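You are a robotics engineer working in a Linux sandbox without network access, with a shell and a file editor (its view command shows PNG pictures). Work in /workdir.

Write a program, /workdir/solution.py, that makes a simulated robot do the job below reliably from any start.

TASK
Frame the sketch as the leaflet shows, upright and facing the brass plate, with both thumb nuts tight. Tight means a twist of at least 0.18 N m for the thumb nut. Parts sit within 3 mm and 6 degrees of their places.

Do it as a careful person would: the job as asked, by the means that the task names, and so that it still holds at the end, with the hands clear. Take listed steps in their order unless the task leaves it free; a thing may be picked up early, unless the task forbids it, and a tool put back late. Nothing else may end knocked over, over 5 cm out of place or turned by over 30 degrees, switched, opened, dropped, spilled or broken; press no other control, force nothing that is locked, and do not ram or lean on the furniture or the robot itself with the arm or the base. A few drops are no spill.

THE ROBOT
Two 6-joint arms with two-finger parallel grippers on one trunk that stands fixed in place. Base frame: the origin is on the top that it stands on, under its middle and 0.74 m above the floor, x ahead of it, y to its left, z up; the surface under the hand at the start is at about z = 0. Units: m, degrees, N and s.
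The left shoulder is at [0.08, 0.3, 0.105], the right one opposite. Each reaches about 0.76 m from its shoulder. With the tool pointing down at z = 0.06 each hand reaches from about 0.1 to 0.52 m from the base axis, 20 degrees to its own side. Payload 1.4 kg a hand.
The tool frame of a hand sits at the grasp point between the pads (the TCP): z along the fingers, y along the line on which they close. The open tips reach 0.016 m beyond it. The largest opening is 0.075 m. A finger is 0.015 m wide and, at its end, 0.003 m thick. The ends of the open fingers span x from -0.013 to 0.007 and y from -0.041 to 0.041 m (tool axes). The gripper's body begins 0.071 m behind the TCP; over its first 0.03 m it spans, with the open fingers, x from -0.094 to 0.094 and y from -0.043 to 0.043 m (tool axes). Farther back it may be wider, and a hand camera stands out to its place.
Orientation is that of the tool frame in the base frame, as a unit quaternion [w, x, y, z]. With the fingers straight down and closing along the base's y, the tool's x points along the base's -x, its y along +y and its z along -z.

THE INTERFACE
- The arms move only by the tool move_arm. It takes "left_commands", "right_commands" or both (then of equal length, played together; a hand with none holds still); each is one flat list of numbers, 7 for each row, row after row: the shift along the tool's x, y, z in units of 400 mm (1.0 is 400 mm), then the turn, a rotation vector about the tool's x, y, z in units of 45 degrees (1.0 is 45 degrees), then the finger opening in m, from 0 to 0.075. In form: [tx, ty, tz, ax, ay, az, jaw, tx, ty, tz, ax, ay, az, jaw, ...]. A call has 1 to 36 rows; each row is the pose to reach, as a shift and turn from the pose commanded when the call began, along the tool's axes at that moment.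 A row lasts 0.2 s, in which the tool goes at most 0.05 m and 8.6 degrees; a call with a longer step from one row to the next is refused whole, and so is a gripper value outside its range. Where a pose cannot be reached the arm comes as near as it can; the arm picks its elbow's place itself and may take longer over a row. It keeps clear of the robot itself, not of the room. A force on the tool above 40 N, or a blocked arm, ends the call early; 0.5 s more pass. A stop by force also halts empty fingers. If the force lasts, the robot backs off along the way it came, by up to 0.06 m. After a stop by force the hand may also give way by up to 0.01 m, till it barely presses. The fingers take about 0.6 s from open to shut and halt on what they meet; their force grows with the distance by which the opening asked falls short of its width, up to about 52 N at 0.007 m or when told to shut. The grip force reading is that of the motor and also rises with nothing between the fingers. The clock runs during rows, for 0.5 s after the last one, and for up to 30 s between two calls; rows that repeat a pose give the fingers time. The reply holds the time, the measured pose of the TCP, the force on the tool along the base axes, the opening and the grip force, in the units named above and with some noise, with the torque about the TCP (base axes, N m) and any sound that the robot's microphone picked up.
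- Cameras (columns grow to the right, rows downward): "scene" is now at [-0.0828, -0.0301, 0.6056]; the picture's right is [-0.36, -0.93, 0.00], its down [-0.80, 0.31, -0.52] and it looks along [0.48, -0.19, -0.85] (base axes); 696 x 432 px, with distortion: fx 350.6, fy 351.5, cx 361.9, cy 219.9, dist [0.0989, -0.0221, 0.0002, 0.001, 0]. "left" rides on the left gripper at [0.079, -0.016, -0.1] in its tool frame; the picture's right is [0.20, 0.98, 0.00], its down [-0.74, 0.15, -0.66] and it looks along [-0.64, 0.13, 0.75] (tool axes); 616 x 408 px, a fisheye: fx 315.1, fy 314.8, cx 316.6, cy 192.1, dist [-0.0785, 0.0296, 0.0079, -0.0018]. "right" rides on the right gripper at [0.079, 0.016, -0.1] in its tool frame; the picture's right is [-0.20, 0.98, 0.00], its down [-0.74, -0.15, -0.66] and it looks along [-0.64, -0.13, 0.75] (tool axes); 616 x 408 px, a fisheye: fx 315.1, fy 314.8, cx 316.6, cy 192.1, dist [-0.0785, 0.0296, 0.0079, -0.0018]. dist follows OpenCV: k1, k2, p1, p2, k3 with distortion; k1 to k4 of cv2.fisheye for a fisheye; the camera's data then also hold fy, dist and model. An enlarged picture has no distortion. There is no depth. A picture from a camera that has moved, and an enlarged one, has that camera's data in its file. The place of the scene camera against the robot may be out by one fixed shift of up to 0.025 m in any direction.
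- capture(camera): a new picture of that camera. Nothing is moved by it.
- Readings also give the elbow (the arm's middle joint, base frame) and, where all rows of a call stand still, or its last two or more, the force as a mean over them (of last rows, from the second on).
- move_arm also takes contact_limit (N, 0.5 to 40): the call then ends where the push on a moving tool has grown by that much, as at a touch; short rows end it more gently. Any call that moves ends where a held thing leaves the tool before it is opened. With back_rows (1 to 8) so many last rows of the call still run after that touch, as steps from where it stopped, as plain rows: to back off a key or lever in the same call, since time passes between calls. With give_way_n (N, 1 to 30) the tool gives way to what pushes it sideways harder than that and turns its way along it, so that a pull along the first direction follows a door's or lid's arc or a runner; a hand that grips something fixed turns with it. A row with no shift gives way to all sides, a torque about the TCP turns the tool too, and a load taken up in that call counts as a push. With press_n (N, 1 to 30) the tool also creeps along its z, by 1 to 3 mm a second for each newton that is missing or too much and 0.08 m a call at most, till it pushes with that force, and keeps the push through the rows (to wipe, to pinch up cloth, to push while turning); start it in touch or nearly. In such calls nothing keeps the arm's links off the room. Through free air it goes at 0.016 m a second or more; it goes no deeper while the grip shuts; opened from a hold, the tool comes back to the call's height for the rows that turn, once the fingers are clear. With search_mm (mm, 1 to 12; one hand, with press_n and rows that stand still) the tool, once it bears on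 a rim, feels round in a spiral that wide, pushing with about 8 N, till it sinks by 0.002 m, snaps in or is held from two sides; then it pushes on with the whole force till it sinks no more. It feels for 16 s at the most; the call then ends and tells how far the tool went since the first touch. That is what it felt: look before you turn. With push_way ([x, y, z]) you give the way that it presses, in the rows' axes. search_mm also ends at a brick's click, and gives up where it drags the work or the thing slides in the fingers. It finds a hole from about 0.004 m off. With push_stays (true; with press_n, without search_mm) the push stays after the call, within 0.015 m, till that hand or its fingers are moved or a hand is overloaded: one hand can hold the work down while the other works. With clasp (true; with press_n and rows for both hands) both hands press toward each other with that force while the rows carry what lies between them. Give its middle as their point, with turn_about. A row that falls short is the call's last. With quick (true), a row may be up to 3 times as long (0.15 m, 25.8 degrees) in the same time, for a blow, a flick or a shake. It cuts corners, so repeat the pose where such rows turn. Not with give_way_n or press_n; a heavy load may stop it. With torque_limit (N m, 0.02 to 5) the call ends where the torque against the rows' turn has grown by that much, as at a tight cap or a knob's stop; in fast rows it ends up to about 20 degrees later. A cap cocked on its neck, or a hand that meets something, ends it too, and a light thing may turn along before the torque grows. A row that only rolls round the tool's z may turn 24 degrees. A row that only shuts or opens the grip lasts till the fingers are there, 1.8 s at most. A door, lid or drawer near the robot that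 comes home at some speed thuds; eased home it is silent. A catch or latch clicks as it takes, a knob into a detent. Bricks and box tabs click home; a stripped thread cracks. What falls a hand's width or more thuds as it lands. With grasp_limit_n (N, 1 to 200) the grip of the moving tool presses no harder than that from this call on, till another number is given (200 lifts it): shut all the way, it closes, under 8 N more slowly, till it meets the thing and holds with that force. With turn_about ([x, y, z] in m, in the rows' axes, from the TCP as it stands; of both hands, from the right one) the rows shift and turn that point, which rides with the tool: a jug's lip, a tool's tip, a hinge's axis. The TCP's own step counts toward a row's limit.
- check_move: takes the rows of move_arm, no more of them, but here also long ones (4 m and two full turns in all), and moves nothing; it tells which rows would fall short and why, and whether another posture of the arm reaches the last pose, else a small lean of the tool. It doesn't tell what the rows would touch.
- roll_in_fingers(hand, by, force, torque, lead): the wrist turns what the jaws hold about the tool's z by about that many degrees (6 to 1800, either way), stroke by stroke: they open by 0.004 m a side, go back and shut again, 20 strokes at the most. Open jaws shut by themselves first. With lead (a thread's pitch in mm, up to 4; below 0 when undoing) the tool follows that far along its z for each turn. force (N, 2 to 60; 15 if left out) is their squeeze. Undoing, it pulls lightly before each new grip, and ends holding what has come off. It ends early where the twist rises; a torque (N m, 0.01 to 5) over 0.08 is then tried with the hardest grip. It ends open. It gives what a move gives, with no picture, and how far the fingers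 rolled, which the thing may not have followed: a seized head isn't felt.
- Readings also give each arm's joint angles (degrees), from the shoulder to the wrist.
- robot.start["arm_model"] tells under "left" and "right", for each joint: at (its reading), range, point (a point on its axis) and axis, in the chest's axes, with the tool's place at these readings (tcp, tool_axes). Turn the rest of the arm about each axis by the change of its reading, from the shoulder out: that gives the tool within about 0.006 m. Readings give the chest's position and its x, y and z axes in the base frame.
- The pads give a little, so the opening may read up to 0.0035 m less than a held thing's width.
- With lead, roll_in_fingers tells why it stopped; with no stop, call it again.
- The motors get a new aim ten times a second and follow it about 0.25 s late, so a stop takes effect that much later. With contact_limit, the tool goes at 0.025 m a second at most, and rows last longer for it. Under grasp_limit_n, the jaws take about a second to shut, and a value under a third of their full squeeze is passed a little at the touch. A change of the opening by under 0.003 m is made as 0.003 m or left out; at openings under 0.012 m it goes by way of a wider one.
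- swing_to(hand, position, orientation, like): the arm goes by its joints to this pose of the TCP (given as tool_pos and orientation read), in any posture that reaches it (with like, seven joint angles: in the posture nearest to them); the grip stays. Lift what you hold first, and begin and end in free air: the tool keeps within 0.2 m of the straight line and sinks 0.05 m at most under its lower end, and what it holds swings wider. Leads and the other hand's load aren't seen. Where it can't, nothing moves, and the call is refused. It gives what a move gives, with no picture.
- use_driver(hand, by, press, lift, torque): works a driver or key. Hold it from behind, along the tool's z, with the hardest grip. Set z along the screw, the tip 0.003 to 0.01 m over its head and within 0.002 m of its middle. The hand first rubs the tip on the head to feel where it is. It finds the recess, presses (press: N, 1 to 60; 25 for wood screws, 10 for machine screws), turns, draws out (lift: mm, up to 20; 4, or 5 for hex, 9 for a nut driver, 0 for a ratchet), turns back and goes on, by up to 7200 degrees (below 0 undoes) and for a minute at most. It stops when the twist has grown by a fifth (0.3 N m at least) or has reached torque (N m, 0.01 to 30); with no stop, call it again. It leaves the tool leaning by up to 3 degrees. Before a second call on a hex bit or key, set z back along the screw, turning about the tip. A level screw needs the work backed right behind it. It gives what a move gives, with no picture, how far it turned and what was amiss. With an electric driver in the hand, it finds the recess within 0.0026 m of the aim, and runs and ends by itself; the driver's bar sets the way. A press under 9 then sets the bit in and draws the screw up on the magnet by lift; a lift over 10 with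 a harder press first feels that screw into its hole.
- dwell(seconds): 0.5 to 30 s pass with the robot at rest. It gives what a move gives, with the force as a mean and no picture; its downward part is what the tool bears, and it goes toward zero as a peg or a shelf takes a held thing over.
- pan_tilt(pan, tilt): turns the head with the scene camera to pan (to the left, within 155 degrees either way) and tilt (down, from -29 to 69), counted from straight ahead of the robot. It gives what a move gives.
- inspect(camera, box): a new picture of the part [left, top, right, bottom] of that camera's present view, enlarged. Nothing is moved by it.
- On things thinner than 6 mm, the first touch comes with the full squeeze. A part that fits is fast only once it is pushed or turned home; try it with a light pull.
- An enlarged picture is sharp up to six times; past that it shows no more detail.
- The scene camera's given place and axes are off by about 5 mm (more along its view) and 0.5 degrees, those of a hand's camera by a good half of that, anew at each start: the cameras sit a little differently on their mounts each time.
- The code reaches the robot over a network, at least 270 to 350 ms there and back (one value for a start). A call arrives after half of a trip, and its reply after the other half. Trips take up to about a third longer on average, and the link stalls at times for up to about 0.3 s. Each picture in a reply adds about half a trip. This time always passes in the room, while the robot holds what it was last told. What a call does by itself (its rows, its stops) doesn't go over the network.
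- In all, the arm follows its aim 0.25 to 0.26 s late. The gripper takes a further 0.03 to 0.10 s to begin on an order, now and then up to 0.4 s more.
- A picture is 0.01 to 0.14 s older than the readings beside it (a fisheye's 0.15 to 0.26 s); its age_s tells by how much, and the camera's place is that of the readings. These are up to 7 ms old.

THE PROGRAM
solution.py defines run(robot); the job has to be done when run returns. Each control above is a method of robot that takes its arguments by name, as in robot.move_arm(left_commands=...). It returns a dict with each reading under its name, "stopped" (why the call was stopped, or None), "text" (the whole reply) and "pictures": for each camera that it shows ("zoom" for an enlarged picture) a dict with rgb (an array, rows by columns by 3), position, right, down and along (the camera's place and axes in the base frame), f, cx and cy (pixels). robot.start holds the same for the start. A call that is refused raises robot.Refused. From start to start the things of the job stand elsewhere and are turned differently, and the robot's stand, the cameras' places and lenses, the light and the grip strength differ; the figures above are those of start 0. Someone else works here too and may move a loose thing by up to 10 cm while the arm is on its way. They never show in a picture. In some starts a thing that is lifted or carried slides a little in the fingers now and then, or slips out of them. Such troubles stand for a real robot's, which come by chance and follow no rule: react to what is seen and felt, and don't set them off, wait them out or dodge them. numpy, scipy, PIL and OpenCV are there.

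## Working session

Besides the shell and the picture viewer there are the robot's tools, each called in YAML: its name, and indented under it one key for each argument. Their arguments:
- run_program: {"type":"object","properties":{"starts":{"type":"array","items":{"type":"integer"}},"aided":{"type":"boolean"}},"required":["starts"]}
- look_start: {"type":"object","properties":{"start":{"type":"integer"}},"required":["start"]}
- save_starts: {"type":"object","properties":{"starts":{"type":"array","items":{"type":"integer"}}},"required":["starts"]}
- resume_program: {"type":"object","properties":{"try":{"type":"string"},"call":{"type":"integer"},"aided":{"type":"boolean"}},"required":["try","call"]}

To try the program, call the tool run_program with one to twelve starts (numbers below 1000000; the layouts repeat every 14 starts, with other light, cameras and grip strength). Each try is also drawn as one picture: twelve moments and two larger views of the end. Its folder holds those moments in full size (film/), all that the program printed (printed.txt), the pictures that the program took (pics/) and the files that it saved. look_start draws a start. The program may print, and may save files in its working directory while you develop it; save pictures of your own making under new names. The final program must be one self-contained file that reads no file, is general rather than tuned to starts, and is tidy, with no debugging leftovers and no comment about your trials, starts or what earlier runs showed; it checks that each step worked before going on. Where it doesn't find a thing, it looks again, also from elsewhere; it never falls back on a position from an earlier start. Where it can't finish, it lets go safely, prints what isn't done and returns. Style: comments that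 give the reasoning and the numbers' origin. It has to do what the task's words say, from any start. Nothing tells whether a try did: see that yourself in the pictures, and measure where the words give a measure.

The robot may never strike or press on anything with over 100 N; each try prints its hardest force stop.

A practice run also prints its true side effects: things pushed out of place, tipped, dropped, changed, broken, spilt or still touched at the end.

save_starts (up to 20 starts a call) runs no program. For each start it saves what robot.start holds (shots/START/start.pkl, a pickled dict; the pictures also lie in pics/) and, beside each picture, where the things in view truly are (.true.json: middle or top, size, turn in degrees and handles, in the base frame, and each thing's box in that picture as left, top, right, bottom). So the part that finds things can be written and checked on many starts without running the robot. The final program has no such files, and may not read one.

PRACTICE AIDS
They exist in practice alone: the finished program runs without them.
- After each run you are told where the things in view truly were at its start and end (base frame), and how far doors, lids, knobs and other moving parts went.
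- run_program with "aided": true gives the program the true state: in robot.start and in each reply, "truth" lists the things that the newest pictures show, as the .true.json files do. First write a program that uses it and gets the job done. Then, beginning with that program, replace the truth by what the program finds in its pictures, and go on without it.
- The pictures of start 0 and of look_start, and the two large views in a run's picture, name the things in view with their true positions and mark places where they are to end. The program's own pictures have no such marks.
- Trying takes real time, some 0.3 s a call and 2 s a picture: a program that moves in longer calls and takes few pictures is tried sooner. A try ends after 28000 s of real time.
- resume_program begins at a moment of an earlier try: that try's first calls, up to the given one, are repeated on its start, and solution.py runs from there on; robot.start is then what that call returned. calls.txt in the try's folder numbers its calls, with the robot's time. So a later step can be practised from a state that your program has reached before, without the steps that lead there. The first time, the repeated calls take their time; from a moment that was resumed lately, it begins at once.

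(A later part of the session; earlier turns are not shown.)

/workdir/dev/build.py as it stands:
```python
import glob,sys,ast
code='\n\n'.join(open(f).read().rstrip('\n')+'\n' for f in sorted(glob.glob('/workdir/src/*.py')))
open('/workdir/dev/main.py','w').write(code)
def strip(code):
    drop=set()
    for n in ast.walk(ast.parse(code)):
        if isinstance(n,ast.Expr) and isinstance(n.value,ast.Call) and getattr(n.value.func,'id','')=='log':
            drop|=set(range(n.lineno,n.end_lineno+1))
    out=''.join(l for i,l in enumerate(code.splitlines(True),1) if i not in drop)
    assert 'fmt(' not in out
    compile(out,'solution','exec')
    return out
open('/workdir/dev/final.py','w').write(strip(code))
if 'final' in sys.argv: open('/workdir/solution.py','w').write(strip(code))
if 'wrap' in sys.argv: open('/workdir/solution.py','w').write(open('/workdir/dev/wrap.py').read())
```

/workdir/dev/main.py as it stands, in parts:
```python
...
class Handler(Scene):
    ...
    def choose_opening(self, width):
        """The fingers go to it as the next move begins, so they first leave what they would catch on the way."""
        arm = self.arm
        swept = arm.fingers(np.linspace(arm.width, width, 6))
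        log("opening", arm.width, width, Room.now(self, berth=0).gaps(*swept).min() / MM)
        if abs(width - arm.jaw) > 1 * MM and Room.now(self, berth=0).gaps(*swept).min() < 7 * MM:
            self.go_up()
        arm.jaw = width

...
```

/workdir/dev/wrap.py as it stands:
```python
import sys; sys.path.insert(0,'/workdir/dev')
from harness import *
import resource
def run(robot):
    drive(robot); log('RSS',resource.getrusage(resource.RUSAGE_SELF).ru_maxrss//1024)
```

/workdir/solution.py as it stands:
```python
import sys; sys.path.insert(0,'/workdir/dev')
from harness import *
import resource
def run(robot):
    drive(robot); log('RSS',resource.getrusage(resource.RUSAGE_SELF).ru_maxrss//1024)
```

```bash
cd /workdir && sed -i 's/gaps(\*swept).min() < 7 \* MM/gaps(*swept).min() < 6 * MM/' src/80* && python dev/build.py wrap && grep -B9 -A6 "TROUBLE" runs/069_start203/log.txt | cut -c1-180; grep -B7 -A3 "TROUBLE" runs/069_start205/log.txt | cut -c1-180;  grep -B7 -A3 "TROUBLE" runs/069_start206/log.txt | cut -c1-180
```

```text
[28 149s]    see scene side True n396 q0.89 s1 c1.00 [ 0.3 -0.2 -0.3] [ 0. -0. -0.]
[29 151s]    see scene thumb nut True n121 q0.80 s0 c0.90 [ 0. -0. -0.] [-0.  -0.  -0.2]
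[29 159s] site 8.0 17.2 3.3 [141.7 -14.2   0. ] [  0.   0. -84.] 0
[31 251s] asked base 2 2 0.34836307762422963
[34 279s]    see right base True n392 q0.89 s3 c0.86 [ 2.  -3.4  0.8] [-0.1 -0.6  0.4]
[35 280s] down [ 1.  -1.1  1.5] [-0.   0.2  0. ]
[36 282s]    see right base True n390 q0.87 s1 c0.52 [-0.2  0.3 -0.1] [ 0.   0.1 -0. ]
[37 283s] width 0.0051 58.2
[39 286s]    see right base True n370 q0.88 s5 c0.63 [ 2.5  0.1 -1.7] [ 0.2 -0.6  0.1]
[39 293s] TROUBLE no clear way for the arm
[43 301s]    see scene top rail True n399 q0.93 s0 c1.00 [ 0. -0.  0.] [ 0.  0. -0.]
[44 302s]    see scene side True n285 q0.92 s0 c1.00 [-0. -0. -0.] [ 0. -0.  0.]
[45 303s]    see scene top rail True n127 q0.90 s0 c1.00 [ 0.  0. -0.] [ 0. -0.  0.]
[46 305s]   confirm scene base True [ 116. -104.    0.] [0. 0. 0.] rests 1 e792/q0.88/s1/c0.97 e600/q0.77/s1/c0.93
[46 308s] site 8.0 16.6 3.3 [141.2 -13.9   0. ] [  0.   0. -84.] 0
[48 360s] asked base 2 2 0.34599010047007067
--
[646 1103s] CHECKPOINT s9
[646 1103s] STEP second thumb nut
[647 1104s]    see scene base True n233 q0.98 s0 c0.67 [ 0. -0.  0.] [-0. -0. -0.]
[727 1115s] asked thumb nut 101 76 1.8763043109740187
[727 1115s] plan 3.7101557406631556 [ 0.  0. 20.] [  0. 165.   0.] None
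[730 1120s]    WIDER right thumb nut ['q0.13 n152', 'q0.18 n151']
[730 1120s]    see right thumb nut False n151 q0.18 s9 c0.00 [ 5.2 -5.   1.7] [-0.5 -0.2  0.3]
[731 1121s]    WIDER right thumb nut ['q0.33 n111', 'q0.35 n99']
[731 1121s]    see right thumb nut False n99 q0.35 s44 c0.00 [33.5 -8.9  7.2] [ 0.1 -0.4  0.2]
[731 1121s] TROUBLE the thumb nut isn't where it was
[734 1123s]    see scene base True n233 q0.97 s0 c0.68 [ 0.  -0.   0.1] [ 0. -0. -0.]
[735 1124s]    WIDER scene rack ['q0.53 n591', 'q0.96 n557']
[735 1124s]    see scene rack True n557 q0.96 s1 c1.00 [-0.4  1.6 -0.9] [ 0.1  0.  -0. ]
[738 1126s]    see scene base True n167 q0.90 s0 c0.60 [ 0. -0.  0.] [-0. -0. -0.]
[738 1126s]    see scene rack True n261 q0.84 s0 c1.00 [ 0. -0. -0.] [ 0. -0. -0.]
[739 1128s]    see right base True n131 q0.90 s0 c0.46 [ 0.9  0.9 -1.1] [ 0.  -0.2 -0.1]
[200 548s]    see right side True n243 q0.89 s6 c1.00 [-2.  -2.1  0.7] [-0.1  0.   0.4]
[202 549s] down [ 0.2 -0.7  0.1] [ 0.1  0.1 -0.2]
[203 551s]    see right side True n228 q0.94 s5 c1.00 [0.6 1.  0.8] [ 0.1 -0.  -0.1]
[204 551s] width 0.035 58.7
[206 556s]    WIDER right side ['q0.53 n225', 'q0.48 n221']
[206 556s]    see right side False n221 q0.48 s15 c0.80 [-10.4  -0.5  -2.9] [-0.4 10.2 -0.1]
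[207 558s]    see right side True n207 q0.77 s13 c1.00 [-17.6  -0.2 -21.5] [-0.2 13.2 -0.1]
[207 558s] TROUBLE a pose is out of reach
[209 560s]    see scene base True n364 q0.90 s0 c0.89 [ 0.  -0.   0.1] [-0.  0. -0.]
[210 561s]    see scene rack True n366 q0.94 s0 c0.35 [-0. -0.  0.] [ 0. -0.  0.]
[211 562s]    see scene top rail True n400 q0.91 s0 c1.00 [-0. -0.  0.] [-0.  0.  0.]
[58 277s] asked side 0 0 0.1429753648793439
[58 277s] plan 1.0669477590319925 [ 0.  0. 82.] [  0. 152.   0.] None
[60 282s]    see right side True n570 q0.84 s5 c1.00 [6.  3.1 2.8] [ 0.5 -0.5  0.1]
[61 283s] down [ 1.  -0.5  1.1] [0.3 0.2 0.3]
[62 285s]    see right side True n559 q0.80 s8 c0.99 [ 1.3 -0.2  1.3] [-0.1 -0.   0.3]
[63 286s] width 0.035 56.8
[65 290s]    see right side True n437 q0.86 s15 c0.98 [  5.7  -0.4 -10.7] [-0.3 -4.1  0.3]
[65 290s] TROUBLE a pose is out of reach
[67 294s]    see scene base True n392 q0.94 s0 c0.95 [-0. -0.  0.] [ 0. -0.  0.]
[68 295s]    see scene rack True n357 q0.92 s0 c0.28 [ 0.  0. -0.] [ 0. -0. -0.]
[69 296s]    see scene top rail True n392 q0.88 s0 c1.00 [ 0. -0. -0.] [ 0.  0. -0.]
--
[113 355s]    see right side True n523 q0.85 s10 c0.98 [ 1.8 -0.6 -3.8] [-0.4 -1.3  0.2]
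[114 356s]    see scene base True n325 q0.77 s2 c0.75 [-0. -0. -0.] [-0. -0.  0.]
[114 357s]    see scene side True n105 q0.97 s2 c1.00 [-2.   0.2  0.8] [ 0.  -0.2 -0.2]
[115 361s]   settled [-1.69  0.49 -1.85] [-1.7  0.5 -1.8] [ 0.2  0.4 -0.1] [ 0.02 -0.04 -0.09 -0.07 -0.03  0.  ]
[116 365s]   settled [-0.31 -1.2  -1.3 ] [-0.3 -1.2 -1.3] [-0.   0.2 -0.1] [ 0.07 -0.06 -0.18 -0.07 -0.03  0.  ]
[117 368s]   settled [ 1.12 -1.24  0.86] [ 1.1 -1.2  0.9] [-0.5 -0.2  0. ] [ 0.06 -0.03 -0.16 -0.07 -0.03  0.  ]
[118 370s] move_arm | stopped in row 24 (right hand): the held thing left the tool; the comm [0.1341, 0.0625, 0.2321] | right joints allow a turn about the tool's z of: [160.0, -80
[118 370s] TROUBLE stopped in row 24 (right hand): the held thing left the tool; the commanded pose is now the measured one
[121 373s]    see scene base True n291 q0.81 s2 c0.72 [-0. -0. -0.] [ 0. -0.  0.]
[121 373s]    see scene side True n338 q0.87 s2 c1.00 [-0.4  0.2 -1.2] [0.3 0.1 0.3]
[121 373s] seated [None, True] [-0.4  0.2 -1.2] [0.3 0.1 0.3]
```

run_program:
  starts: [208,211,212,213,214,215,216,217,218,219,220]
  aided: true

```text
start 208: the program ran to its end; ended at 1666 s after 700 calls; force stops 0; side effects: none; picture: runs/072_start208/film.png
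truly, at the start (base frame, m): frame base middle [0.201, -0.204, 0.073], turned -89.0 degrees; frame side middle [0.221, -0.051, 0.051], turned 113.0 degrees; frame side middle [0.108, -0.141, 0.051], turned -176.0 degrees; ball and cone sketch middle [0.377, -0.148, 0.053], turned -93.0 degrees; window mount middle [0.337, -0.147, 0.053], turned -93.0 degrees; acrylic pane middle [0.297, -0.145, 0.053], turned -93.0 degrees; top rail middle [0.168, 0.085, 0.007], turned 21.0 degrees; thumb nut middle [0.356, -0.273, 0.009], turned -49.0 degrees; thumb nut middle [0.26, -0.418, 0.009], turned 142.0 degrees; manikin chest middle [0.301, 0.26, 0.05], turned -90.0 degrees; manikin thigh middle [0.301, 0.375, 0.05], turned -90.0 degrees; manikin forearm middle [0.231, 0.297, 0.052], turned -90.0 degrees; manikin shin middle [0.238, 0.375, 0.05], turned -90.0 degrees; manikin forearm middle [0.231, 0.227, 0.052], turned -90.0 degrees; sheet rack middle [0.335, -0.147, 0.012], turned -93.0 degrees; peg board middle [0.233, 0.3, 0.021], turned -90.0 degrees
truly, at the end (base frame, m): frame base middle [0.201, -0.083, 0.073], turned -93.0 degrees; frame side middle [0.205, -0.007, 0.067], turned 88.0 degrees; frame side middle [0.198, -0.159, 0.067], turned -94.0 degrees; ball and cone sketch middle [0.212, -0.084, 0.068], turned -93.0 degrees; window mount middle [0.201, -0.084, 0.068], turned -93.0 degrees; acrylic pane middle [0.191, -0.083, 0.068], turned -93.0 degrees; top rail middle [0.201, -0.084, 0.125], turned 87.0 degrees; thumb nut middle [0.198, -0.162, 0.141], turned 5.0 degrees; thumb nut middle [0.205, -0.004, 0.141], turned -142.0 degrees; manikin chest middle [0.301, 0.26, 0.05], turned -90.0 degrees; manikin thigh middle [0.301, 0.375, 0.05], turned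 -90.0 degrees; manikin forearm middle [0.231, 0.297, 0.052], turned -90.0 degrees; manikin shin middle [0.238, 0.375, 0.05], turned -90.0 degrees; manikin forearm middle [0.231, 0.227, 0.052], turned -90.0 degrees; peg board middle [0.233, 0.3, 0.021], turned -90.0 degrees; manikin leaflet middle [0.519, 0.49, 0.133], turned -90.0 degrees

start 211: the program ran to its end; ended at 1777 s after 778 calls; force stops 0; side effects: none; picture: runs/072_start211/film.png
truly, at the start (base frame, m): frame base middle [0.252, -0.126, 0.073], turned -91.0 degrees; frame side middle [0.225, -0.462, 0.051], turned -70.0 degrees; frame side middle [0.159, -0.19, 0.051], turned 119.0 degrees; ball and cone sketch middle [0.41, -0.13, 0.053], turned -90.0 degrees; window mount middle [0.37, -0.13, 0.053], turned -90.0 degrees; acrylic pane middle [0.33, -0.13, 0.053], turned -90.0 degrees; top rail middle [0.246, 0.094, 0.007], turned 103.0 degrees; thumb nut middle [0.428, -0.281, 0.009], turned -163.0 degrees; thumb nut middle [0.285, -0.401, 0.009], turned -113.0 degrees; manikin chest middle [0.351, 0.31, 0.05], turned -90.0 degrees; manikin forearm middle [0.281, 0.277, 0.052], turned -90.0 degrees; manikin forearm middle [0.281, 0.347, 0.052], turned -90.0 degrees; sheet rack middle [0.368, -0.13, 0.012], turned -90.0 degrees; manikin thigh middle [0.351, 0.425, 0.05], turned -90.0 degrees; peg board middle [0.283, 0.35, 0.021], turned -90.0 degrees; manikin shin middle [0.288, 0.425, 0.05], turned -90.0 degrees
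truly, at the end (base frame, m): frame base middle [0.246, -0.125, 0.073], turned -95.0 degrees; frame side middle [0.252, -0.049, 0.067], turned 86.0 degrees; frame side middle [0.239, -0.201, 0.067], turned -96.0 degrees; ball and cone sketch middle [0.257, -0.126, 0.068], turned -95.0 degrees; window mount middle [0.246, -0.125, 0.068], turned -95.0 degrees; acrylic pane middle [0.235, -0.124, 0.068], turned -95.0 degrees; top rail middle [0.247, -0.124, 0.125], turned 85.0 degrees; thumb nut middle [0.239, -0.204, 0.141], turned -124.0 degrees; thumb nut middle [0.253, -0.046, 0.141], turned -48.0 degrees; manikin chest middle [0.351, 0.31, 0.05], turned -90.0 degrees; manikin forearm middle [0.281, 0.277, 0.052], turned -90.0 degrees; manikin forearm middle [0.281, 0.347, 0.052], turned -90.0 degrees; manikin thigh middle [0.351, 0.425, 0.05], turned -90.0 degrees; peg board middle [0.283, 0.35, 0.021], turned -90.0 degrees; manikin shin middle [0.288, 0.425, 0.05], turned -90.0 degrees; manikin upper arm middle [0.213, 0.313, 0.033], turned -90.0 degrees

start 212: the program ran to its end; ended at 1748 s after 867 calls; force stops 0; side effects: none; picture: runs/072_start212/film.png
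truly, at the start (base frame, m): frame base middle [0.167, -0.143, 0.073], turned 97.0 degrees; frame side middle [0.201, -0.331, 0.051], turned 18.0 degrees; frame side middle [0.37, -0.305, 0.051], turned -101.0 degrees; ball and cone sketch middle [0.412, -0.08, 0.053], turned -99.0 degrees; window mount middle [0.372, -0.074, 0.053], turned -99.0 degrees; acrylic pane middle [0.333, -0.068, 0.053], turned -99.0 degrees; top rail middle [0.291, 0.148, 0.007], turned -23.0 degrees; thumb nut middle [0.332, -0.226, 0.009], turned 137.0 degrees; thumb nut middle [0.19, 0.019, 0.009], turned 31.0 degrees; manikin chest middle [0.351, 0.41, 0.05], turned -90.0 degrees; manikin forearm middle [0.281, 0.377, 0.052], turned -90.0 degrees; manikin forearm middle [0.281, 0.447, 0.052], turned -90.0 degrees; peg board middle [0.283, 0.45, 0.021], turned -90.0 degrees; manikin upper arm middle [0.213, 0.413, 0.033], turned -90.0 degrees; manikin thigh middle [0.351, 0.525, 0.05], turned -90.0 degrees; sheet rack middle [0.37, -0.074, 0.012], turned -99.0 degrees
truly, at the end (base frame, m): frame base middle [0.172, -0.062, 0.073], turned -140.0 degrees; frame side middle [0.114, -0.111, 0.067], turned -140.0 degrees; frame side middle [0.23, -0.013, 0.067], turned 40.0 degrees; ball and cone sketch middle [0.179, -0.071, 0.068], turned -140.0 degrees; window mount middle [0.172, -0.062, 0.068], turned -140.0 degrees; acrylic pane middle [0.164, -0.054, 0.068], turned -140.0 degrees; top rail middle [0.171, -0.062, 0.125], turned 40.0 degrees; thumb nut middle [0.111, -0.113, 0.141], turned 132.0 degrees; thumb nut middle [0.232, -0.011, 0.141], turned -31.0 degrees; manikin shin middle [0.288, 0.525, 0.05], turned -90.0 degrees; manikin forearm middle [0.281, 0.447, 0.052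], turned -90.0 degrees; manikin upper arm middle [0.213, 0.413, 0.033], turned -90.0 degrees; manikin forearm middle [0.281, 0.377, 0.052], turned -90.0 degrees; manikin thigh middle [0.351, 0.525, 0.05], turned -90.0 degrees; peg board middle [0.283, 0.45, 0.021], turned -90.0 degrees; manikin chest middle [0.351, 0.41, 0.05], turned -90.0 degrees

start 213: the program ran to its end; ended at 1545 s after 714 calls; force stops 0; side effects: none; picture: runs/072_start213/film.png
truly, at the start (base frame, m): frame base middle [0.219, -0.157, 0.073], turned -75.0 degrees; frame side middle [0.429, -0.372, 0.051], turned 50.0 degrees; frame side middle [0.234, -0.317, 0.051], turned 170.0 degrees; ball and cone sketch middle [0.427, -0.152, 0.053], turned -67.0 degrees; window mount middle [0.39, -0.168, 0.053], turned -67.0 degrees; acrylic pane middle [0.354, -0.183, 0.053], turned -67.0 degrees; top rail middle [0.264, 0.085, 0.007], turned -29.0 degrees; thumb nut middle [0.289, -0.428, 0.009], turned -125.0 degrees; thumb nut middle [0.333, -0.363, 0.009], turned -154.0 degrees; manikin chest middle [0.351, 0.31, 0.05], turned -90.0 degrees; manikin forearm middle [0.281, 0.277, 0.052], turned -90.0 degrees; manikin forearm middle [0.281, 0.347, 0.052], turned -90.0 degrees; manikin thigh middle [0.351, 0.425, 0.05], turned -90.0 degrees; peg board middle [0.283, 0.35, 0.021], turned -90.0 degrees; manikin shin middle [0.288, 0.425, 0.05], turned -90.0 degrees; sheet rack middle [0.388, -0.169, 0.012], turned -67.0 degrees
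truly, at the end (base frame, m): frame base middle [0.154, -0.02, 0.073], turned -119.0 degrees; frame side middle [0.191, 0.046, 0.067], turned 60.0 degrees; frame side middle [0.116, -0.087, 0.067], turned -119.0 degrees; ball and cone sketch middle [0.163, -0.027, 0.068], turned -119.0 degrees; window mount middle [0.153, -0.02, 0.068], turned -119.0 degrees; acrylic pane middle [0.143, -0.016, 0.068], turned -119.0 degrees; top rail middle [0.152, -0.021, 0.125], turned 61.0 degrees; thumb nut middle [0.192, 0.048, 0.141], turned -74.0 degrees; thumb nut middle [0.115, -0.089, 0.141], turned -119.0 degrees; manikin chest middle [0.351, 0.31, 0.05], turned -90.0 degrees; manikin forearm middle [0.281, 0.277, 0.052], turned -90.0 degrees; manikin forearm middle [0.281, 0.347, 0.052], turned -90.0 degrees; manikin thigh middle [0.351, 0.425, 0.05], turned -90.0 degrees; peg board middle [0.283, 0.35, 0.021], turned -90.0 degrees; manikin shin middle [0.288, 0.425, 0.05], turned -90.0 degrees; manikin upper arm middle [0.213, 0.313, 0.033], turned -90.0 degrees

start 214: the program ran to its end; ended at 1678 s after 824 calls; force stops 0; side effects: none; picture: runs/072_start214/film.png
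truly, at the start (base frame, m): frame base middle [0.195, -0.215, 0.073], turned -91.0 degrees; frame side middle [0.004, -0.403, 0.051], turned -155.0 degrees; frame side middle [0.42, -0.218, 0.051], turned -141.0 degrees; ball and cone sketch middle [0.368, -0.342, 0.053], turned -89.0 degrees; window mount middle [0.328, -0.343, 0.053], turned -89.0 degrees; acrylic pane middle [0.288, -0.343, 0.053], turned -89.0 degrees; top rail middle [0.319, -0.024, 0.007], turned -65.0 degrees; thumb nut middle [0.282, -0.489, 0.009], turned 106.0 degrees; manikin thigh middle [0.351, 0.325, 0.05], turned -90.0 degrees; manikin chest middle [0.351, 0.21, 0.05], turned -90.0 degrees; manikin shin middle [0.288, 0.325, 0.05], turned -90.0 degrees; sheet rack middle [0.325, -0.343, 0.012], turned -89.0 degrees; manikin forearm middle [0.281, 0.247, 0.052], turned -90.0 degrees; peg board middle [0.283, 0.25, 0.021], turned -90.0 degrees; manikin forearm middle [0.281, 0.177, 0.052], turned -90.0 degrees; framing leaflet middle [0.589, -0.28, 0.133], turned -90.0 degrees
truly, at the end (base frame, m): frame base middle [0.167, -0.032, 0.073], turned -91.0 degrees; frame side middle [0.166, -0.108, 0.067], turned -92.0 degrees; frame side middle [0.168, 0.044, 0.067], turned 90.0 degrees; ball and cone sketch middle [0.178, -0.033, 0.068], turned -91.0 degrees; window mount middle [0.167, -0.033, 0.068], turned -91.0 degrees; acrylic pane middle [0.156, -0.032, 0.068], turned -91.0 degrees; top rail middle [0.167, -0.033, 0.125], turned -91.0 degrees; thumb nut middle [0.167, 0.047, 0.141], turned -179.0 degrees; thumb nut middle [0.166, -0.111, 0.141], turned -20.0 degrees; manikin thigh middle [0.351, 0.325, 0.05], turned -90.0 degrees; manikin chest middle [0.351, 0.21,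 0.05], turned -90.0 degrees; manikin shin middle [0.288, 0.325, 0.05], turned -90.0 degrees; manikin forearm middle [0.281, 0.247, 0.052], turned -90.0 degrees; peg board middle [0.283, 0.25, 0.021], turned -90.0 degrees; manikin forearm middle [0.281, 0.177, 0.052], turned -90.0 degrees; manikin upper arm middle [0.213, 0.213, 0.033], turned -90.0 degrees

start 215: the program ran to its end; ended at 1786 s after 783 calls; force stops 0; side effects: none; picture: runs/072_start215/film.png
truly, at the start (base frame, m): frame base middle [0.241, -0.283, 0.073], turned 177.0 degrees; frame side middle [0.33, -0.489, 0.051], turned 134.0 degrees; frame side middle [0.216, -0.111, 0.051], turned 35.0 degrees; ball and cone sketch middle [0.383, -0.116, 0.053], turned -81.0 degrees; window mount middle [0.343, -0.122, 0.053], turned -81.0 degrees; acrylic pane middle [0.304, -0.129, 0.053], turned -81.0 degrees; top rail middle [0.26, 0.055, 0.007], turned 3.0 degrees; thumb nut middle [0.421, -0.37, 0.009], turned 178.0 degrees; manikin chest middle [0.351, 0.31, 0.05], turned -90.0 degrees; manikin forearm middle [0.281, 0.277, 0.052], turned -90.0 degrees; manikin forearm middle [0.281, 0.347, 0.052], turned -90.0 degrees; manikin thigh middle [0.351, 0.425, 0.05], turned -90.0 degrees; peg board middle [0.283, 0.35, 0.021], turned -90.0 degrees; manikin shin middle [0.288, 0.425, 0.05], turned -90.0 degrees; manikin upper arm middle [0.213, 0.313, 0.033], turned -90.0 degrees; sheet rack middle [0.341, -0.122, 0.012], turned -81.0 degrees
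truly, at the end (base frame, m): frame base middle [0.187, -0.028, 0.073], turned -139.0 degrees; frame side middle [0.244, 0.022, 0.067], turned 41.0 degrees; frame side middle [0.129, -0.077, 0.067], turned -139.0 degrees; ball and cone sketch middle [0.194, -0.036, 0.068], turned -139.0 degrees; window mount middle [0.187, -0.027, 0.068], turned -139.0 degrees; acrylic pane middle [0.179, -0.019, 0.068], turned -139.0 degrees; top rail middle [0.186, -0.027, 0.125], turned 40.0 degrees; thumb nut middle [0.127, -0.079, 0.141], turned -159.0 degrees; thumb nut middle [0.247, 0.024, 0.141], turned -171.0 degrees; manikin chest middle [0.351, 0.31, 0.05], turned -90.0 degrees; manikin forearm middle [0.281, 0.277, 0.052], turned -90.0 degrees; manikin forearm middle [0.281, 0.347, 0.052], turned -90.0 degrees; manikin thigh middle [0.351, 0.425, 0.05], turned -90.0 degrees; peg board middle [0.283, 0.35, 0.021], turned -90.0 degrees; manikin shin middle [0.288, 0.425, 0.05], turned -90.0 degrees; manikin upper arm middle [0.213, 0.313, 0.033], turned -90.0 degrees

start 216: the program ran to its end; ended at 1660 s after 792 calls; force stops 0; side effects: none; picture: runs/072_start216/film.png
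truly, at the start (base frame, m): frame base middle [0.202, -0.179, 0.073], turned -87.0 degrees; frame side middle [0.219, -0.386, 0.051], turned 120.0 degrees; frame side middle [0.282, -0.356, 0.051], turned -87.0 degrees; ball and cone sketch middle [0.37, -0.124, 0.053], turned -93.0 degrees; window mount middle [0.33, -0.122, 0.053], turned -93.0 degrees; acrylic pane middle [0.29, -0.12, 0.053], turned -93.0 degrees; top rail middle [0.231, 0.046, 0.007], turned -162.0 degrees; thumb nut middle [0.363, -0.361, 0.009], turned 43.0 degrees; thumb nut middle [0.096, -0.126, 0.009], turned -74.0 degrees; manikin chest middle [0.301, 0.26, 0.05], turned -90.0 degrees; manikin thigh middle [0.301, 0.375, 0.05], turned -90.0 degrees; framing leaflet middle [0.551, -0.222, 0.133], turned -97.0 degrees; manikin forearm middle [0.231, 0.297, 0.052], turned -90.0 degrees; manikin shin middle [0.238, 0.375, 0.05], turned -90.0 degrees; manikin forearm middle [0.231, 0.227, 0.052], turned -90.0 degrees; peg board middle [0.233, 0.3, 0.021], turned -90.0 degrees
truly, at the end (base frame, m): frame base middle [0.189, -0.046, 0.073], turned -86.0 degrees; frame side middle [0.194, -0.122, 0.067], turned -87.0 degrees; frame side middle [0.185, 0.03, 0.067], turned 94.0 degrees; ball and cone sketch middle [0.2, -0.046, 0.068], turned -87.0 degrees; window mount middle [0.189, -0.046, 0.068], turned -87.0 degrees; acrylic pane middle [0.178, -0.046, 0.068], turned -87.0 degrees; top rail middle [0.189, -0.046, 0.125], turned -87.0 degrees; thumb nut middle [0.184, 0.033, 0.141], turned 89.0 degrees; thumb nut middle [0.194, -0.125, 0.141], turned -35.0 degrees; manikin chest middle [0.301, 0.26, 0.05], turned -90.0 degrees; manikin thigh middle [0.301, 0.375, 0.05], turned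 -90.0 degrees; manikin forearm middle [0.231, 0.297, 0.052], turned -90.0 degrees; manikin shin middle [0.238, 0.375, 0.05], turned -90.0 degrees; manikin forearm middle [0.231, 0.227, 0.052], turned -90.0 degrees; peg board middle [0.233, 0.3, 0.021], turned -90.0 degrees; manikin leaflet middle [0.519, 0.49, 0.133], turned -90.0 degrees

start 217: the program ran to its end; ended at 1700 s after 872 calls; force stops 0; side effects: none; picture: runs/072_start217/film.png
truly, at the start (base frame, m): frame base middle [0.128, -0.119, 0.073], turned 2.0 degrees; frame side middle [0.241, -0.263, 0.051], turned 152.0 degrees; frame side middle [0.42, -0.328, 0.051], turned 4.0 degrees; ball and cone sketch middle [0.434, -0.106, 0.053], turned -108.0 degrees; window mount middle [0.396, -0.093, 0.053], turned -108.0 degrees; acrylic pane middle [0.358, -0.081, 0.053], turned -108.0 degrees; top rail middle [0.342, 0.107, 0.007], turned -41.0 degrees; thumb nut middle [0.27, -0.136, 0.009], turned -8.0 degrees; manikin chest middle [0.351, 0.31, 0.05], turned -90.0 degrees; manikin forearm middle [0.281, 0.277, 0.052], turned -90.0 degrees; manikin forearm middle [0.281, 0.347, 0.052], turned -90.0 degrees; manikin thigh middle [0.351, 0.425, 0.05], turned -90.0 degrees; peg board middle [0.283, 0.35, 0.021], turned -90.0 degrees; manikin shin middle [0.288, 0.425, 0.05], turned -90.0 degrees; manikin upper arm middle [0.213, 0.313, 0.033], turned -90.0 degrees; sheet rack middle [0.394, -0.093, 0.012], turned -108.0 degrees
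truly, at the end (base frame, m): frame base middle [0.15, -0.036, 0.073], turned -84.0 degrees; frame side middle [0.157, -0.112, 0.067], turned -85.0 degrees; frame side middle [0.142, 0.04, 0.067], turned 96.0 degrees; ball and cone sketch middle [0.161, -0.034, 0.068], turned -85.0 degrees; window mount middle [0.15, -0.035, 0.068], turned -85.0 degrees; acrylic pane middle [0.139, -0.036, 0.068], turned -85.0 degrees; top rail middle [0.15, -0.035, 0.125], turned -85.0 degrees; thumb nut middle [0.142, 0.043, 0.141], turned 10.0 degrees; thumb nut middle [0.157, -0.115, 0.141], turned 29.0 degrees; manikin chest middle [0.351, 0.31, 0.05], turned -90.0 degrees; manikin forearm middle [0.281, 0.277, 0.052], turned -90.0 degrees; manikin forearm middle [0.281, 0.347, 0.052], turned -90.0 degrees; manikin thigh middle [0.351, 0.425, 0.05], turned -90.0 degrees; peg board middle [0.283, 0.35, 0.021], turned -90.0 degrees; manikin shin middle [0.288, 0.425, 0.05], turned -90.0 degrees; manikin upper arm middle [0.213, 0.313, 0.033], turned -90.0 degrees

start 218: the program ran to its end; ended at 1817 s after 821 calls; force stops 0; side effects: none; picture: runs/072_start218/film.png
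truly, at the start (base frame, m): frame base middle [0.174, -0.122, 0.073], turned -144.0 degrees; frame side middle [0.363, -0.299, 0.051], turned 34.0 degrees; frame side middle [0.424, -0.243, 0.051], turned 13.0 degrees; ball and cone sketch middle [0.411, -0.089, 0.053], turned -87.0 degrees; window mount middle [0.371, -0.091, 0.053], turned -87.0 degrees; acrylic pane middle [0.331, -0.094, 0.053], turned -87.0 degrees; top rail middle [0.264, 0.147, 0.007], turned -9.0 degrees; thumb nut middle [0.235, -0.301, 0.009], turned -58.0 degrees; thumb nut middle [0.292, -0.272, 0.009], turned 122.0 degrees; manikin chest middle [0.351, 0.41, 0.05], turned -90.0 degrees; manikin forearm middle [0.281, 0.377, 0.052], turned -90.0 degrees; manikin forearm middle [0.281, 0.447, 0.052], turned -90.0 degrees; framing leaflet middle [0.575, -0.176, 0.133], turned -87.0 degrees; peg board middle [0.283, 0.45, 0.021], turned -90.0 degrees; sheet rack middle [0.369, -0.092, 0.012], turned -87.0 degrees; manikin upper arm middle [0.213, 0.413, 0.033], turned -90.0 degrees
truly, at the end (base frame, m): frame base middle [0.174, -0.05, 0.073], turned -136.0 degrees; frame side middle [0.119, -0.102, 0.067], turned -137.0 degrees; frame side middle [0.229, 0.003, 0.067], turned 44.0 degrees; ball and cone sketch middle [0.181, -0.059, 0.068], turned -137.0 degrees; window mount middle [0.173, -0.05, 0.068], turned -137.0 degrees; acrylic pane middle [0.166, -0.042, 0.068], turned -137.0 degrees; top rail middle [0.174, -0.05, 0.125], turned 43.0 degrees; thumb nut middle [0.231, 0.005, 0.141], turned -126.0 degrees; thumb nut middle [0.117, -0.104, 0.141], turned -167.0 degrees; manikin chest middle [0.351, 0.41, 0.05], turned -90.0 degrees; manikin forearm middle [0.281, 0.377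, 0.052], turned -90.0 degrees; manikin forearm middle [0.281, 0.447, 0.052], turned -90.0 degrees; peg board middle [0.283, 0.45, 0.021], turned -90.0 degrees; manikin upper arm middle [0.213, 0.413, 0.033], turned -90.0 degrees; manikin thigh middle [0.351, 0.525, 0.05], turned -90.0 degrees; manikin shin middle [0.288, 0.525, 0.05], turned -90.0 degrees

start 219: the program ran to its end; ended at 1945 s after 767 calls; force stops 0; side effects: none; picture: runs/072_start219/film.png
truly, at the start (base frame, m): frame base middle [0.098, -0.477, 0.073], turned -154.0 degrees; frame side middle [0.227, -0.316, 0.051], turned -16.0 degrees; frame side middle [0.405, -0.376, 0.051], turned 152.0 degrees; ball and cone sketch middle [0.431, -0.246, 0.053], turned -84.0 degrees; window mount middle [0.391, -0.25, 0.053], turned -84.0 degrees; acrylic pane middle [0.352, -0.254, 0.053], turned -84.0 degrees; top rail middle [0.263, -0.06, 0.007], turned 52.0 degrees; thumb nut middle [0.285, -0.249, 0.009], turned 156.0 degrees; thumb nut middle [0.284, -0.392, 0.009], turned 85.0 degrees; manikin thigh middle [0.351, 0.325, 0.05], turned -90.0 degrees; manikin chest middle [0.351, 0.21, 0.05], turned -90.0 degrees; sheet rack middle [0.389, -0.25, 0.012], turned -84.0 degrees; manikin shin middle [0.288, 0.325, 0.05], turned -90.0 degrees; manikin forearm middle [0.281, 0.247, 0.052], turned -90.0 degrees; peg board middle [0.283, 0.25, 0.021], turned -90.0 degrees; manikin forearm middle [0.281, 0.177, 0.052], turned -90.0 degrees
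truly, at the end (base frame, m): frame base middle [0.258, -0.114, 0.073], turned -114.0 degrees; frame side middle [0.227, -0.183, 0.067], turned -114.0 degrees; frame side middle [0.289, -0.044, 0.067], turned 66.0 degrees; ball and cone sketch middle [0.269, -0.118, 0.068], turned -114.0 degrees; window mount middle [0.258, -0.113, 0.068], turned -114.0 degrees; acrylic pane middle [0.248, -0.109, 0.068], turned -114.0 degrees; top rail middle [0.258, -0.114, 0.125], turned 66.0 degrees; thumb nut middle [0.226, -0.186, 0.141], turned 160.0 degrees; thumb nut middle [0.29, -0.042, 0.141], turned 138.0 degrees; manikin thigh middle [0.351, 0.325, 0.05], turned -90.0 degrees; manikin chest middle [0.351, 0.21, 0.05], turned -90.0 degrees; manikin shin middle [0.288, 0.325, 0.05], turned -90.0 degrees; manikin forearm middle [0.281, 0.247, 0.052], turned -90.0 degrees; peg board middle [0.283, 0.25, 0.021], turned -90.0 degrees; manikin forearm middle [0.281, 0.177, 0.052], turned -90.0 degrees; manikin upper arm middle [0.213, 0.213, 0.033], turned -90.0 degrees

start 220: the program ran to its end; ended at 1687 s after 720 calls; force stops 0; side effects: none; picture: runs/072_start220/film.png
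truly, at the start (base frame, m): frame base middle [0.159, -0.002, 0.073], turned -68.0 degrees; frame side middle [0.129, -0.394, 0.051], turned 55.0 degrees; frame side middle [0.179, -0.459, 0.051], turned -10.0 degrees; ball and cone sketch middle [0.403, -0.247, 0.053], turned -85.0 degrees; window mount middle [0.368, -0.25, 0.053], turned -85.0 degrees; acrylic pane middle [0.328, -0.253, 0.053], turned -85.0 degrees; top rail middle [0.292, -0.04, 0.007], turned -98.0 degrees; thumb nut middle [0.255, -0.284, 0.009], turned 93.0 degrees; thumb nut middle [0.278, -0.416, 0.009], turned 83.0 degrees; manikin chest middle [0.351, 0.26, 0.05], turned -90.0 degrees; manikin thigh middle [0.351, 0.375, 0.05], turned -90.0 degrees; sheet rack middle [0.366, -0.25, 0.012], turned -85.0 degrees; manikin forearm middle [0.281, 0.297, 0.052], turned -90.0 degrees; manikin forearm middle [0.281, 0.227, 0.052], turned -90.0 degrees; manikin shin middle [0.288, 0.375, 0.05], turned -90.0 degrees; peg board middle [0.283, 0.3, 0.021], turned -90.0 degrees
truly, at the end (base frame, m): frame base middle [0.158, -0.002, 0.073], turned -69.0 degrees; frame side middle [0.185, -0.073, 0.067], turned -70.0 degrees; frame side middle [0.131, 0.069, 0.067], turned 112.0 degrees; ball and cone sketch middle [0.168, 0.002, 0.068], turned -69.0 degrees; window mount middle [0.157, -0.001, 0.068], turned -69.0 degrees; acrylic pane middle [0.148, -0.005, 0.068], turned -69.0 degrees; top rail middle [0.158, -0.001, 0.125], turned -69.0 degrees; thumb nut middle [0.186, -0.076, 0.141], turned -175.0 degrees; thumb nut middle [0.13, 0.072, 0.141], turned -178.0 degrees; manikin chest middle [0.351, 0.26, 0.05], turned -90.0 degrees; manikin thigh middle [0.351, 0.375, 0.05], turned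 -90.0 degrees; manikin forearm middle [0.281, 0.297, 0.052], turned -90.0 degrees; manikin shin middle [0.288, 0.375, 0.05], turned -90.0 degrees; manikin forearm middle [0.281, 0.227, 0.052], turned -90.0 degrees; peg board middle [0.283, 0.3, 0.021], turned -90.0 degrees; manikin upper arm middle [0.213, 0.263, 0.033], turned -90.0 degrees
```

```bash
cd /workdir; R=$(ls runs | tail -1 | cut -c1-3); dev/sm $R 150 10; dev/tw2 $R; grep -h opening runs/${R}_*/log.txt | awk '{if (($4-$5>0.002||$5-$4>0.002) && $6<8) printf "%.0f>%.0f:%.1f ", $4*1000,$5*1000,$6}'
```

```text
== 072_start208: 23 64 138 209 246 281 313 356 412 540 562  [700 1166s] RS
      1 [698 1165s] DONE
== 072_start211: 26 33 143 249 280 323 356 416 462 600 643  [778 1243s] RS
      1 [777 1242s] DONE
== 072_start212: 24 87 172 263 297 328 364 474 568 704 731  [867 1210s] RS
      1 [865 1208s] DONE
== 072_start213: 24 54 110 176 203 237 267 353 398 548 575  [714 1154s] RS
      1 [712 1152s] DONE
== 072_start214: 24 53 137 235 271 298 332 367 456 608 688  [824 1189s] RS
      1 [822 1187s] DONE
== 072_start215: 24 100 165 223 251 286 316 343 423 572 654  [783 1233s] RS
      1 [782 1232s] DONE
== 072_start216: 25 78 151 216 262 291 322 354 418 581 645  [792 1200s] RS
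      1 [790 1198s] DONE
== 072_start217: 23 57 139 225 254 290 346 384 502 630 734  [872 1204s] RS
      1 [870 1202s] DONE
== 072_start218: 22 47 89 144 179 209 241 270 435 573 683  [821 1255s] RS
      1 [325 598s] move_arm | stopped in row 9 (right hand): the held thing left the tool; the comma [0.2958, -0.2703, 0.0614] | right joints allow a turn abo
      1 [325 598s] TROUBLE stopped in row 9 (right hand): the held thing left the tool; the commanded pose is now the measured one
      1 [625 992s] TROUBLE the thumb nut doesn't go in
      1 [819 1254s] DONE
== 072_start219: 24 88 161 240 282 339 384 420 463 604 629  [767 1315s] RS
      1 [766 1315s] DONE
== 072_start220: 25 30 102 170 202 232 277 315 382 547 591  [720 1195s] RS
      1 [719 1194s] DONE
072_start208 0.18,0.31,0.57 (15.1) t5.67| 0.05,0.27,0.46 (16.5) t5.96| 
072_start211 0.15,0.37,0.57 (16.2) t5.96| 0.3,0.1,0.44 (7.7) t5.78| 
072_start212 0.2,0.28,0.45 (17.1) t5.78| 0.24,0.27,0.4 (14.7) t5.78| 
072_start213 0.17,0.34,0.54 (13.8) t6.04| 0.28,0.15,0.35 (10.1) t5.67| 0.24,0.28,0.59 (15.0) t6.14| 
072_start214 0.28,0.08,0.37 (11.1) t5.83| 0.21,0.33,0.4 (15.9) t5.96| 
072_start215 0.2,0.31,0.34 (17.7) t5.83| 0.17,0.38,0.33 (16.1) t5.67| 
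072_start216 0.07,0.0,0.41 (7.8) t6.22| 0.08,0.26,0.43 (13.3) t6.03| 
072_start217 0.17,0.28,0.43 (17.1) t5.67| 0.16,0.2,0.39 (14.2) t5.67| -0.01,0.17,0.35 (13.7) t6.14| 
072_start218 0.21,0.28,0.47 (16.4) t5.78| 0.11,0.19,0.48 (14.5) t5.96| 
072_start219 0.11,0.28,0.41 (17.1) t5.83| 0.3,0.15,0.47 (9.1) t5.78| 
072_start220 0.14,0.23,0.32 (17.6) t5.78| 0.24,-0.01,0.36 (13.4) t6.14| 0.25,0.31,0.42 (16.3) t5.67| 
38>46:1.3 
```

```bash
cd /workdir && sed -n '/STEP second thumb/,/STEP tight/p' runs/072_start218/log.txt | grep -v "settled" | cut -c1-175 | head -110; grep -l "opening 0.03[78].* 0.046 1\.[23]" runs/072_*/log.txt
```

```text
[573 899s] STEP second thumb nut
[574 900s]    see scene base True n267 q0.92 s0 c0.72 [-0.  0.  0.] [ 0. -0. -0.]
[575 901s]    see scene rack True n421 q0.90 s0 c1.00 [0. 0. 0.] [-0. -0. -0.]
[576 901s]    see scene thumb nut True n202 q0.87 s0 c0.98 [ 0.  0. -0.] [ 0. -0.  0.]
[578 902s] asked thumb nut 2 2 4.337531230223615
[578 903s] plan 12.730157534234507 [-7.3  0.  13.9] [  0. 115.   0.] (np.float64(14.94508511969456), '[-8.8  0.  19.7] [  0. 133.   0.]', '[ 359.3 -308.     0. ] [  0.   0. -3
[578 903s] opening 0.0385 0.046 12.790875477019254
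[580 905s]    see right thumb nut True n199 q0.94 s3 c1.00 [-1.2 -0.1 -0.3] [-0.4  0.   0.1]
[581 906s] down [-1.4  1.   1.1] [ 0.1  0.1 -0.2]
[582 907s]    see right thumb nut True n202 q0.94 s1 c1.00 [-0.4  0.1  0.2] [-0.1 -0.1  0.1]
[583 908s] width 0.0248 54.4
[585 911s]    see right thumb nut True n168 q0.95 s0 c1.00 [ 0.3  0.1 -0. ] [0.  0.1 0. ]
[588 919s]    see scene base True n244 q0.93 s0 c0.64 [-0. -0. -0.] [ 0. -0. -0.]
[589 920s]    see right base -
[589 920s]    see right top rail -
[589 920s]    see right thumb nut True n167 q0.97 s0 c0.93 [-0.   0.  -0.1] [ 0.  -0.3  0. ]
[593 929s]    see right base -
[593 929s]    see right top rail -
[593 930s]    see right thumb nut True n172 q0.96 s0 c0.92 [0. 0. 0.] [ 0. -0.  0.]
[593 930s]   watched [ 0.13 -0.05  0.49] [ 0.1 -0.1  0.5] [-0.1 -0.1 -0.1] [1.07 1.26 1.38 0.49 0.41 0.61]
[593 930s] before [ 0.05 -1.28  4.49]
[594 932s] dipped [ 3.87  0.24 -0.07] [ 3.9  0.2 -0.1] [-2.2 -1.7 -0.2]
[595 933s]    see right base -
[595 933s]    see right top rail True n24 q0.99 s0 c1.00 [ 0.   0.1 -0.2] [ 0. -0.  0.]
[595 933s]    see right thumb nut True n157 q0.94 s0 c0.99 [-0. -0.  0.] [0. 0. 0.]
[595 933s]   seen [3.88 0.32 0.08] [3.9 0.3 0.1] [-2.1 -1.7 -0.2]
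[595 933s]   touch [3.86 0.28 0.  ]
[600 944s]    see right base -
[600 944s]    see right top rail -
[600 944s]    see right thumb nut True n167 q0.96 s0 c0.91 [0. 0. 0.] [-0.  -0.1  0. ]
[600 944s]   watched [0.46 0.04 0.1 ] [0.5 0.  0.1] [-0.1  0.  -0.3] [1.63 2.23 0.9  0.72 0.51 0.76]
[600 944s] before [ 0.37 -1.17  4.09]
[601 946s] dipped [ 4.78  0.79 -0.07] [ 4.8  0.8 -0.1] [-2.5 -1.9 -0.4]
[602 947s]    see right base -
[602 948s]    see right top rail True n26 q1.00 s0 c1.00 [ 0.   0.1 -0.2] [ 0.1 -0.   0. ]
[602 948s]    see right thumb nut True n155 q0.94 s0 c0.99 [-0.  0.  0.] [-0.  0.  0.]
[602 948s]   seen [4.77 0.89 0.09] [4.8 0.9 0.1] [-2.5 -1.9 -0.4]
[602 948s]   touch [4.75 0.85 0.  ]
[605 954s]    see right base -
[605 954s]    see right top rail -
[605 954s]    see right thumb nut True n167 q0.97 s0 c0.93 [-0. -0.  0.] [ 0. -0.  0.]
[605 954s]   watched [-0.21  0.22 -0.51] [-0.2  0.2 -0.5] [ 0.1  0.1 -0.1] [2.   2.73 0.9  0.81 0.58 0.88]
[605 954s] before [-0.3   0.23  3.49]
[606 957s] dipped [ 0.28  1.4  -0.66] [ 0.3  1.4 -0.7] [-1.8 -0.4  0.3]
[607 958s]    see right base -
[607 958s]    see right top rail True n26 q0.99 s0 c1.00 [ 0.   0.1 -0. ] [ 0. -0.  0.]
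[607 958s]    see right thumb nut True n156 q0.94 s0 c0.97 [ 0.1 -0.   0. ] [-0. -0.  0.]
[607 958s]   seen [ 0.32  1.47 -0.62] [ 0.3  1.5 -0.6] [-1.8 -0.4  0.3]
[607 958s]   touch [ 0.43  1.74 -0.03]
[611 965s]    see right base -
[611 965s]    see right top rail -
[611 965s]    see right thumb nut True n169 q0.97 s0 c0.92 [-0.1 -0.   0. ] [-0. -0.  0.]
[611 965s]   watched [-0.   -0.15  0.3 ] [-0.  -0.2  0.3] [-0.   0.  -0.1] [2.26 3.09 0.83 0.84 0.64 0.98]
[611 965s] before [-0.09 -2.58  4.29]
[612 967s] dipped [ 3.46 -0.47  0.55] [ 3.5 -0.5  0.5] [-2.2 -1.6  0. ]
[613 968s]    see right base -
[613 969s]    see right top rail True n25 q0.99 s0 c1.00 [ 0.  -0.2  0.4] [-0.1 -0.   0. ]
[613 969s]    see right thumb nut True n157 q0.93 s0 c0.99 [0.1 0.  0. ] [-0.   0.1  0. ]
[613 969s]   seen [ 3.55 -0.57  0.17] [ 3.6 -0.6  0.2] [-2.3 -1.5  0. ]
[613 969s]   touch [ 3.52 -0.66  0.01]
[617 976s]    see right base -
[617 976s]    see right top rail -
[617 976s]    see right thumb nut True n171 q0.97 s0 c0.91 [-0. -0.  0.] [ 0.  -0.1  0. ]
[617 976s]   watched [-0.08  0.25  0.32] [-0.1  0.2  0.3] [ 0.1 -0.3  0.2] [2.46 3.3  0.91 0.86 0.68 1.06]
[617 976s] before [ 1.02 -0.97  4.34]
[618 978s] dipped [5.13 0.81 0.15] [5.1 0.8 0.2] [-2.6 -2.1  0.2]
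[619 979s]    see right base -
[619 979s]    see right top rail True n26 q1.00 s0 c1.00 [ 0.  -0.  -0.1] [-0.  0. -0.]
[619 980s]    see right thumb nut True n153 q0.94 s0 c0.98 [ 0. -0.  0.] [-0.  0. -0.]
[619 980s]   seen [5.14 0.79 0.22] [5.1 0.8 0.2] [-2.6 -2.1  0.2]
[619 980s]   touch [5.1  0.68 0.01]
[622 986s]    see right base -
[622 986s]    see right top rail -
[622 987s]    see right thumb nut True n168 q0.96 s0 c0.91 [ 0. -0.  0.] [-0.  -0.1  0. ]
[622 987s]   watched [-0.22 -0.49 -0.52] [-0.2 -0.5 -0.5] [ 0.1  0.1 -0.1] [2.61 3.4  0.92 0.85 0.7  1.12]
[622 987s] before [-1.49 -1.7   3.46]
[623 989s] dipped [2.11 0.27 0.  ] [2.1 0.3 0. ] [-1.9 -1.6 -0.1]
[624 990s]    see right base -
[624 990s]    see right top rail True n24 q1.00 s0 c1.00 [-0.   0.1 -0. ] [0. 0. 0.]
[624 990s]    see right thumb nut True n156 q0.95 s0 c0.99 [ 0. -0.  0.] [-0.   0.1  0. ]
[624 990s]   seen [2.1  0.33 0.04] [2.1 0.3 0. ] [-1.9 -1.5 -0.1]
[624 990s]   touch [2.09 0.31 0.  ]
[625 992s] TROUBLE the thumb nut doesn't go in
[627 994s]    see scene base True n242 q0.93 s0 c0.66 [-0.  0. -0.] [ 0. -0. -0.]
[628 996s]    see scene rack True n528 q0.91 s1 c1.00 [0. 0. 0.] [ 0.  0. -0.]
[629 997s]    see right thumb nut True n165 q0.98 s0 c0.95 [ 0. -0.  0.] [-0. -0. -0.]
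[632 1005s]    see right thumb nut True n161 q0.88 s6 c1.00 [ 1.4  0.  -0.4] [ 0.1 -3.8 -0. ]
[633 1007s] on spot [-0.   2.7  1.5] [-0.3  0.4  1.3]
[636 1013s]   confirm right thumb nut True [ 237.4 -156.2    0. ] [0. 0. 0.] rests 3 e404/q0.87/s2/c1.00 e388/q0.86/s2/c1.00 e257/q0.74/s3/c0.98 e244/q0.71/s4/c0.97
[637 1014s]    see right thumb nut True n193 q0.82 s3 c1.00 [-0.1  0.  -0.1] [ 0.  -0.2  0.2]
[638 1015s]    see scene base True n263 q0.93 s0 c0.74 [-0.  0.  0.] [ 0. -0. -0.]
[639 1015s]    see scene rack True n469 q0.92 s1 c1.00 [0. 0. 0.] [ 0. -0. -0.]
[640 1016s]    see scene thumb nut True n190 q0.89 s1 c1.00 [0.  1.4 0.6] [ 0. -0.  0.]
[642 1017s] asked thumb nut 2 1 4.333128736964045
[642 1023s] plan inf [ 0.  0. 20.] [  0. 165.   0.] (np.float64(21.042505422015612), '[-8.  0.  9.] [-69.3  69.3 -69.3]', '[ 324.9 -261.9   13. ] [ 85.2  57.4 -85.2]')
[642 1023s] opening 0.0462 0.038 17.08237997811307
[644 1027s]    see right thumb nut True n194 q0.87 s2 c1.00 [-0.1  0.1 -1.6] [-0.2  0.2  0. ]
[646 1028s] down [-4.5 -2.   0.8] [-0.1 -0.9  0.1]
[647 1030s]    see right thumb nut True n197 q0.95 s1 c0.99 [-0.2  0.1 -0.4] [-0.  0.  0.]
[648 1030s] width 0.0175 55.5
[650 1033s]    see right thumb nut True n137 q0.89 s1 c0.94 [ 0.5 -0.3 -0.1] [ 0.4 -0.1 -0.7]
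[652 1038s]    see right thumb nut True n138 q0.93 s0 c0.97 [0.2 0.1 0.1] [ 0.1 -0.1 -0.2]
[653 1040s] on spot [ 0.5  3.3 -0.7] [-0.8  0.5  0.5]
[656 1047s]   confirm right thumb nut True [ 325.  -270.9    0. ] [0. 0. 0.] rests 3 e487/q0.89/s2/c1.00 e473/q0.89/s2/c1.00 e210/q0.70/s2/c0.96 e187/q0.65/s3/c0.95
[657 1048s]    see right thumb nut True n195 q0.80 s4 c1.00 [ 0.1  0.1 -0. ] [ 0.1 -0.1 -0. ]
[657 1048s] asked thumb nut 0 0 4.3337068242573595
[657 1049s] plan 11.741297489188653 [-8.2  0.  20.3] [167.5  -0.   66. ] (np.float64(15.069905095975727), '[-8.2  0.  20.3] [167.5  -0.   66. ]', '[ 321.5 -270.3    0. ] [ 0. 
[657 1049s] opening 0.0385 0.046 21.620657621724742
[659 1052s]    see right thumb nut True n132 q0.88 s1 c1.00 [ 1.  -1.2 -0.2] [-0.  -0.  -0.3]
[661 1053s] down [ 0.9 -4.9 -1. ] [ 0.8 -0.2 -0.6]
runs/072_start217/log.txt
```

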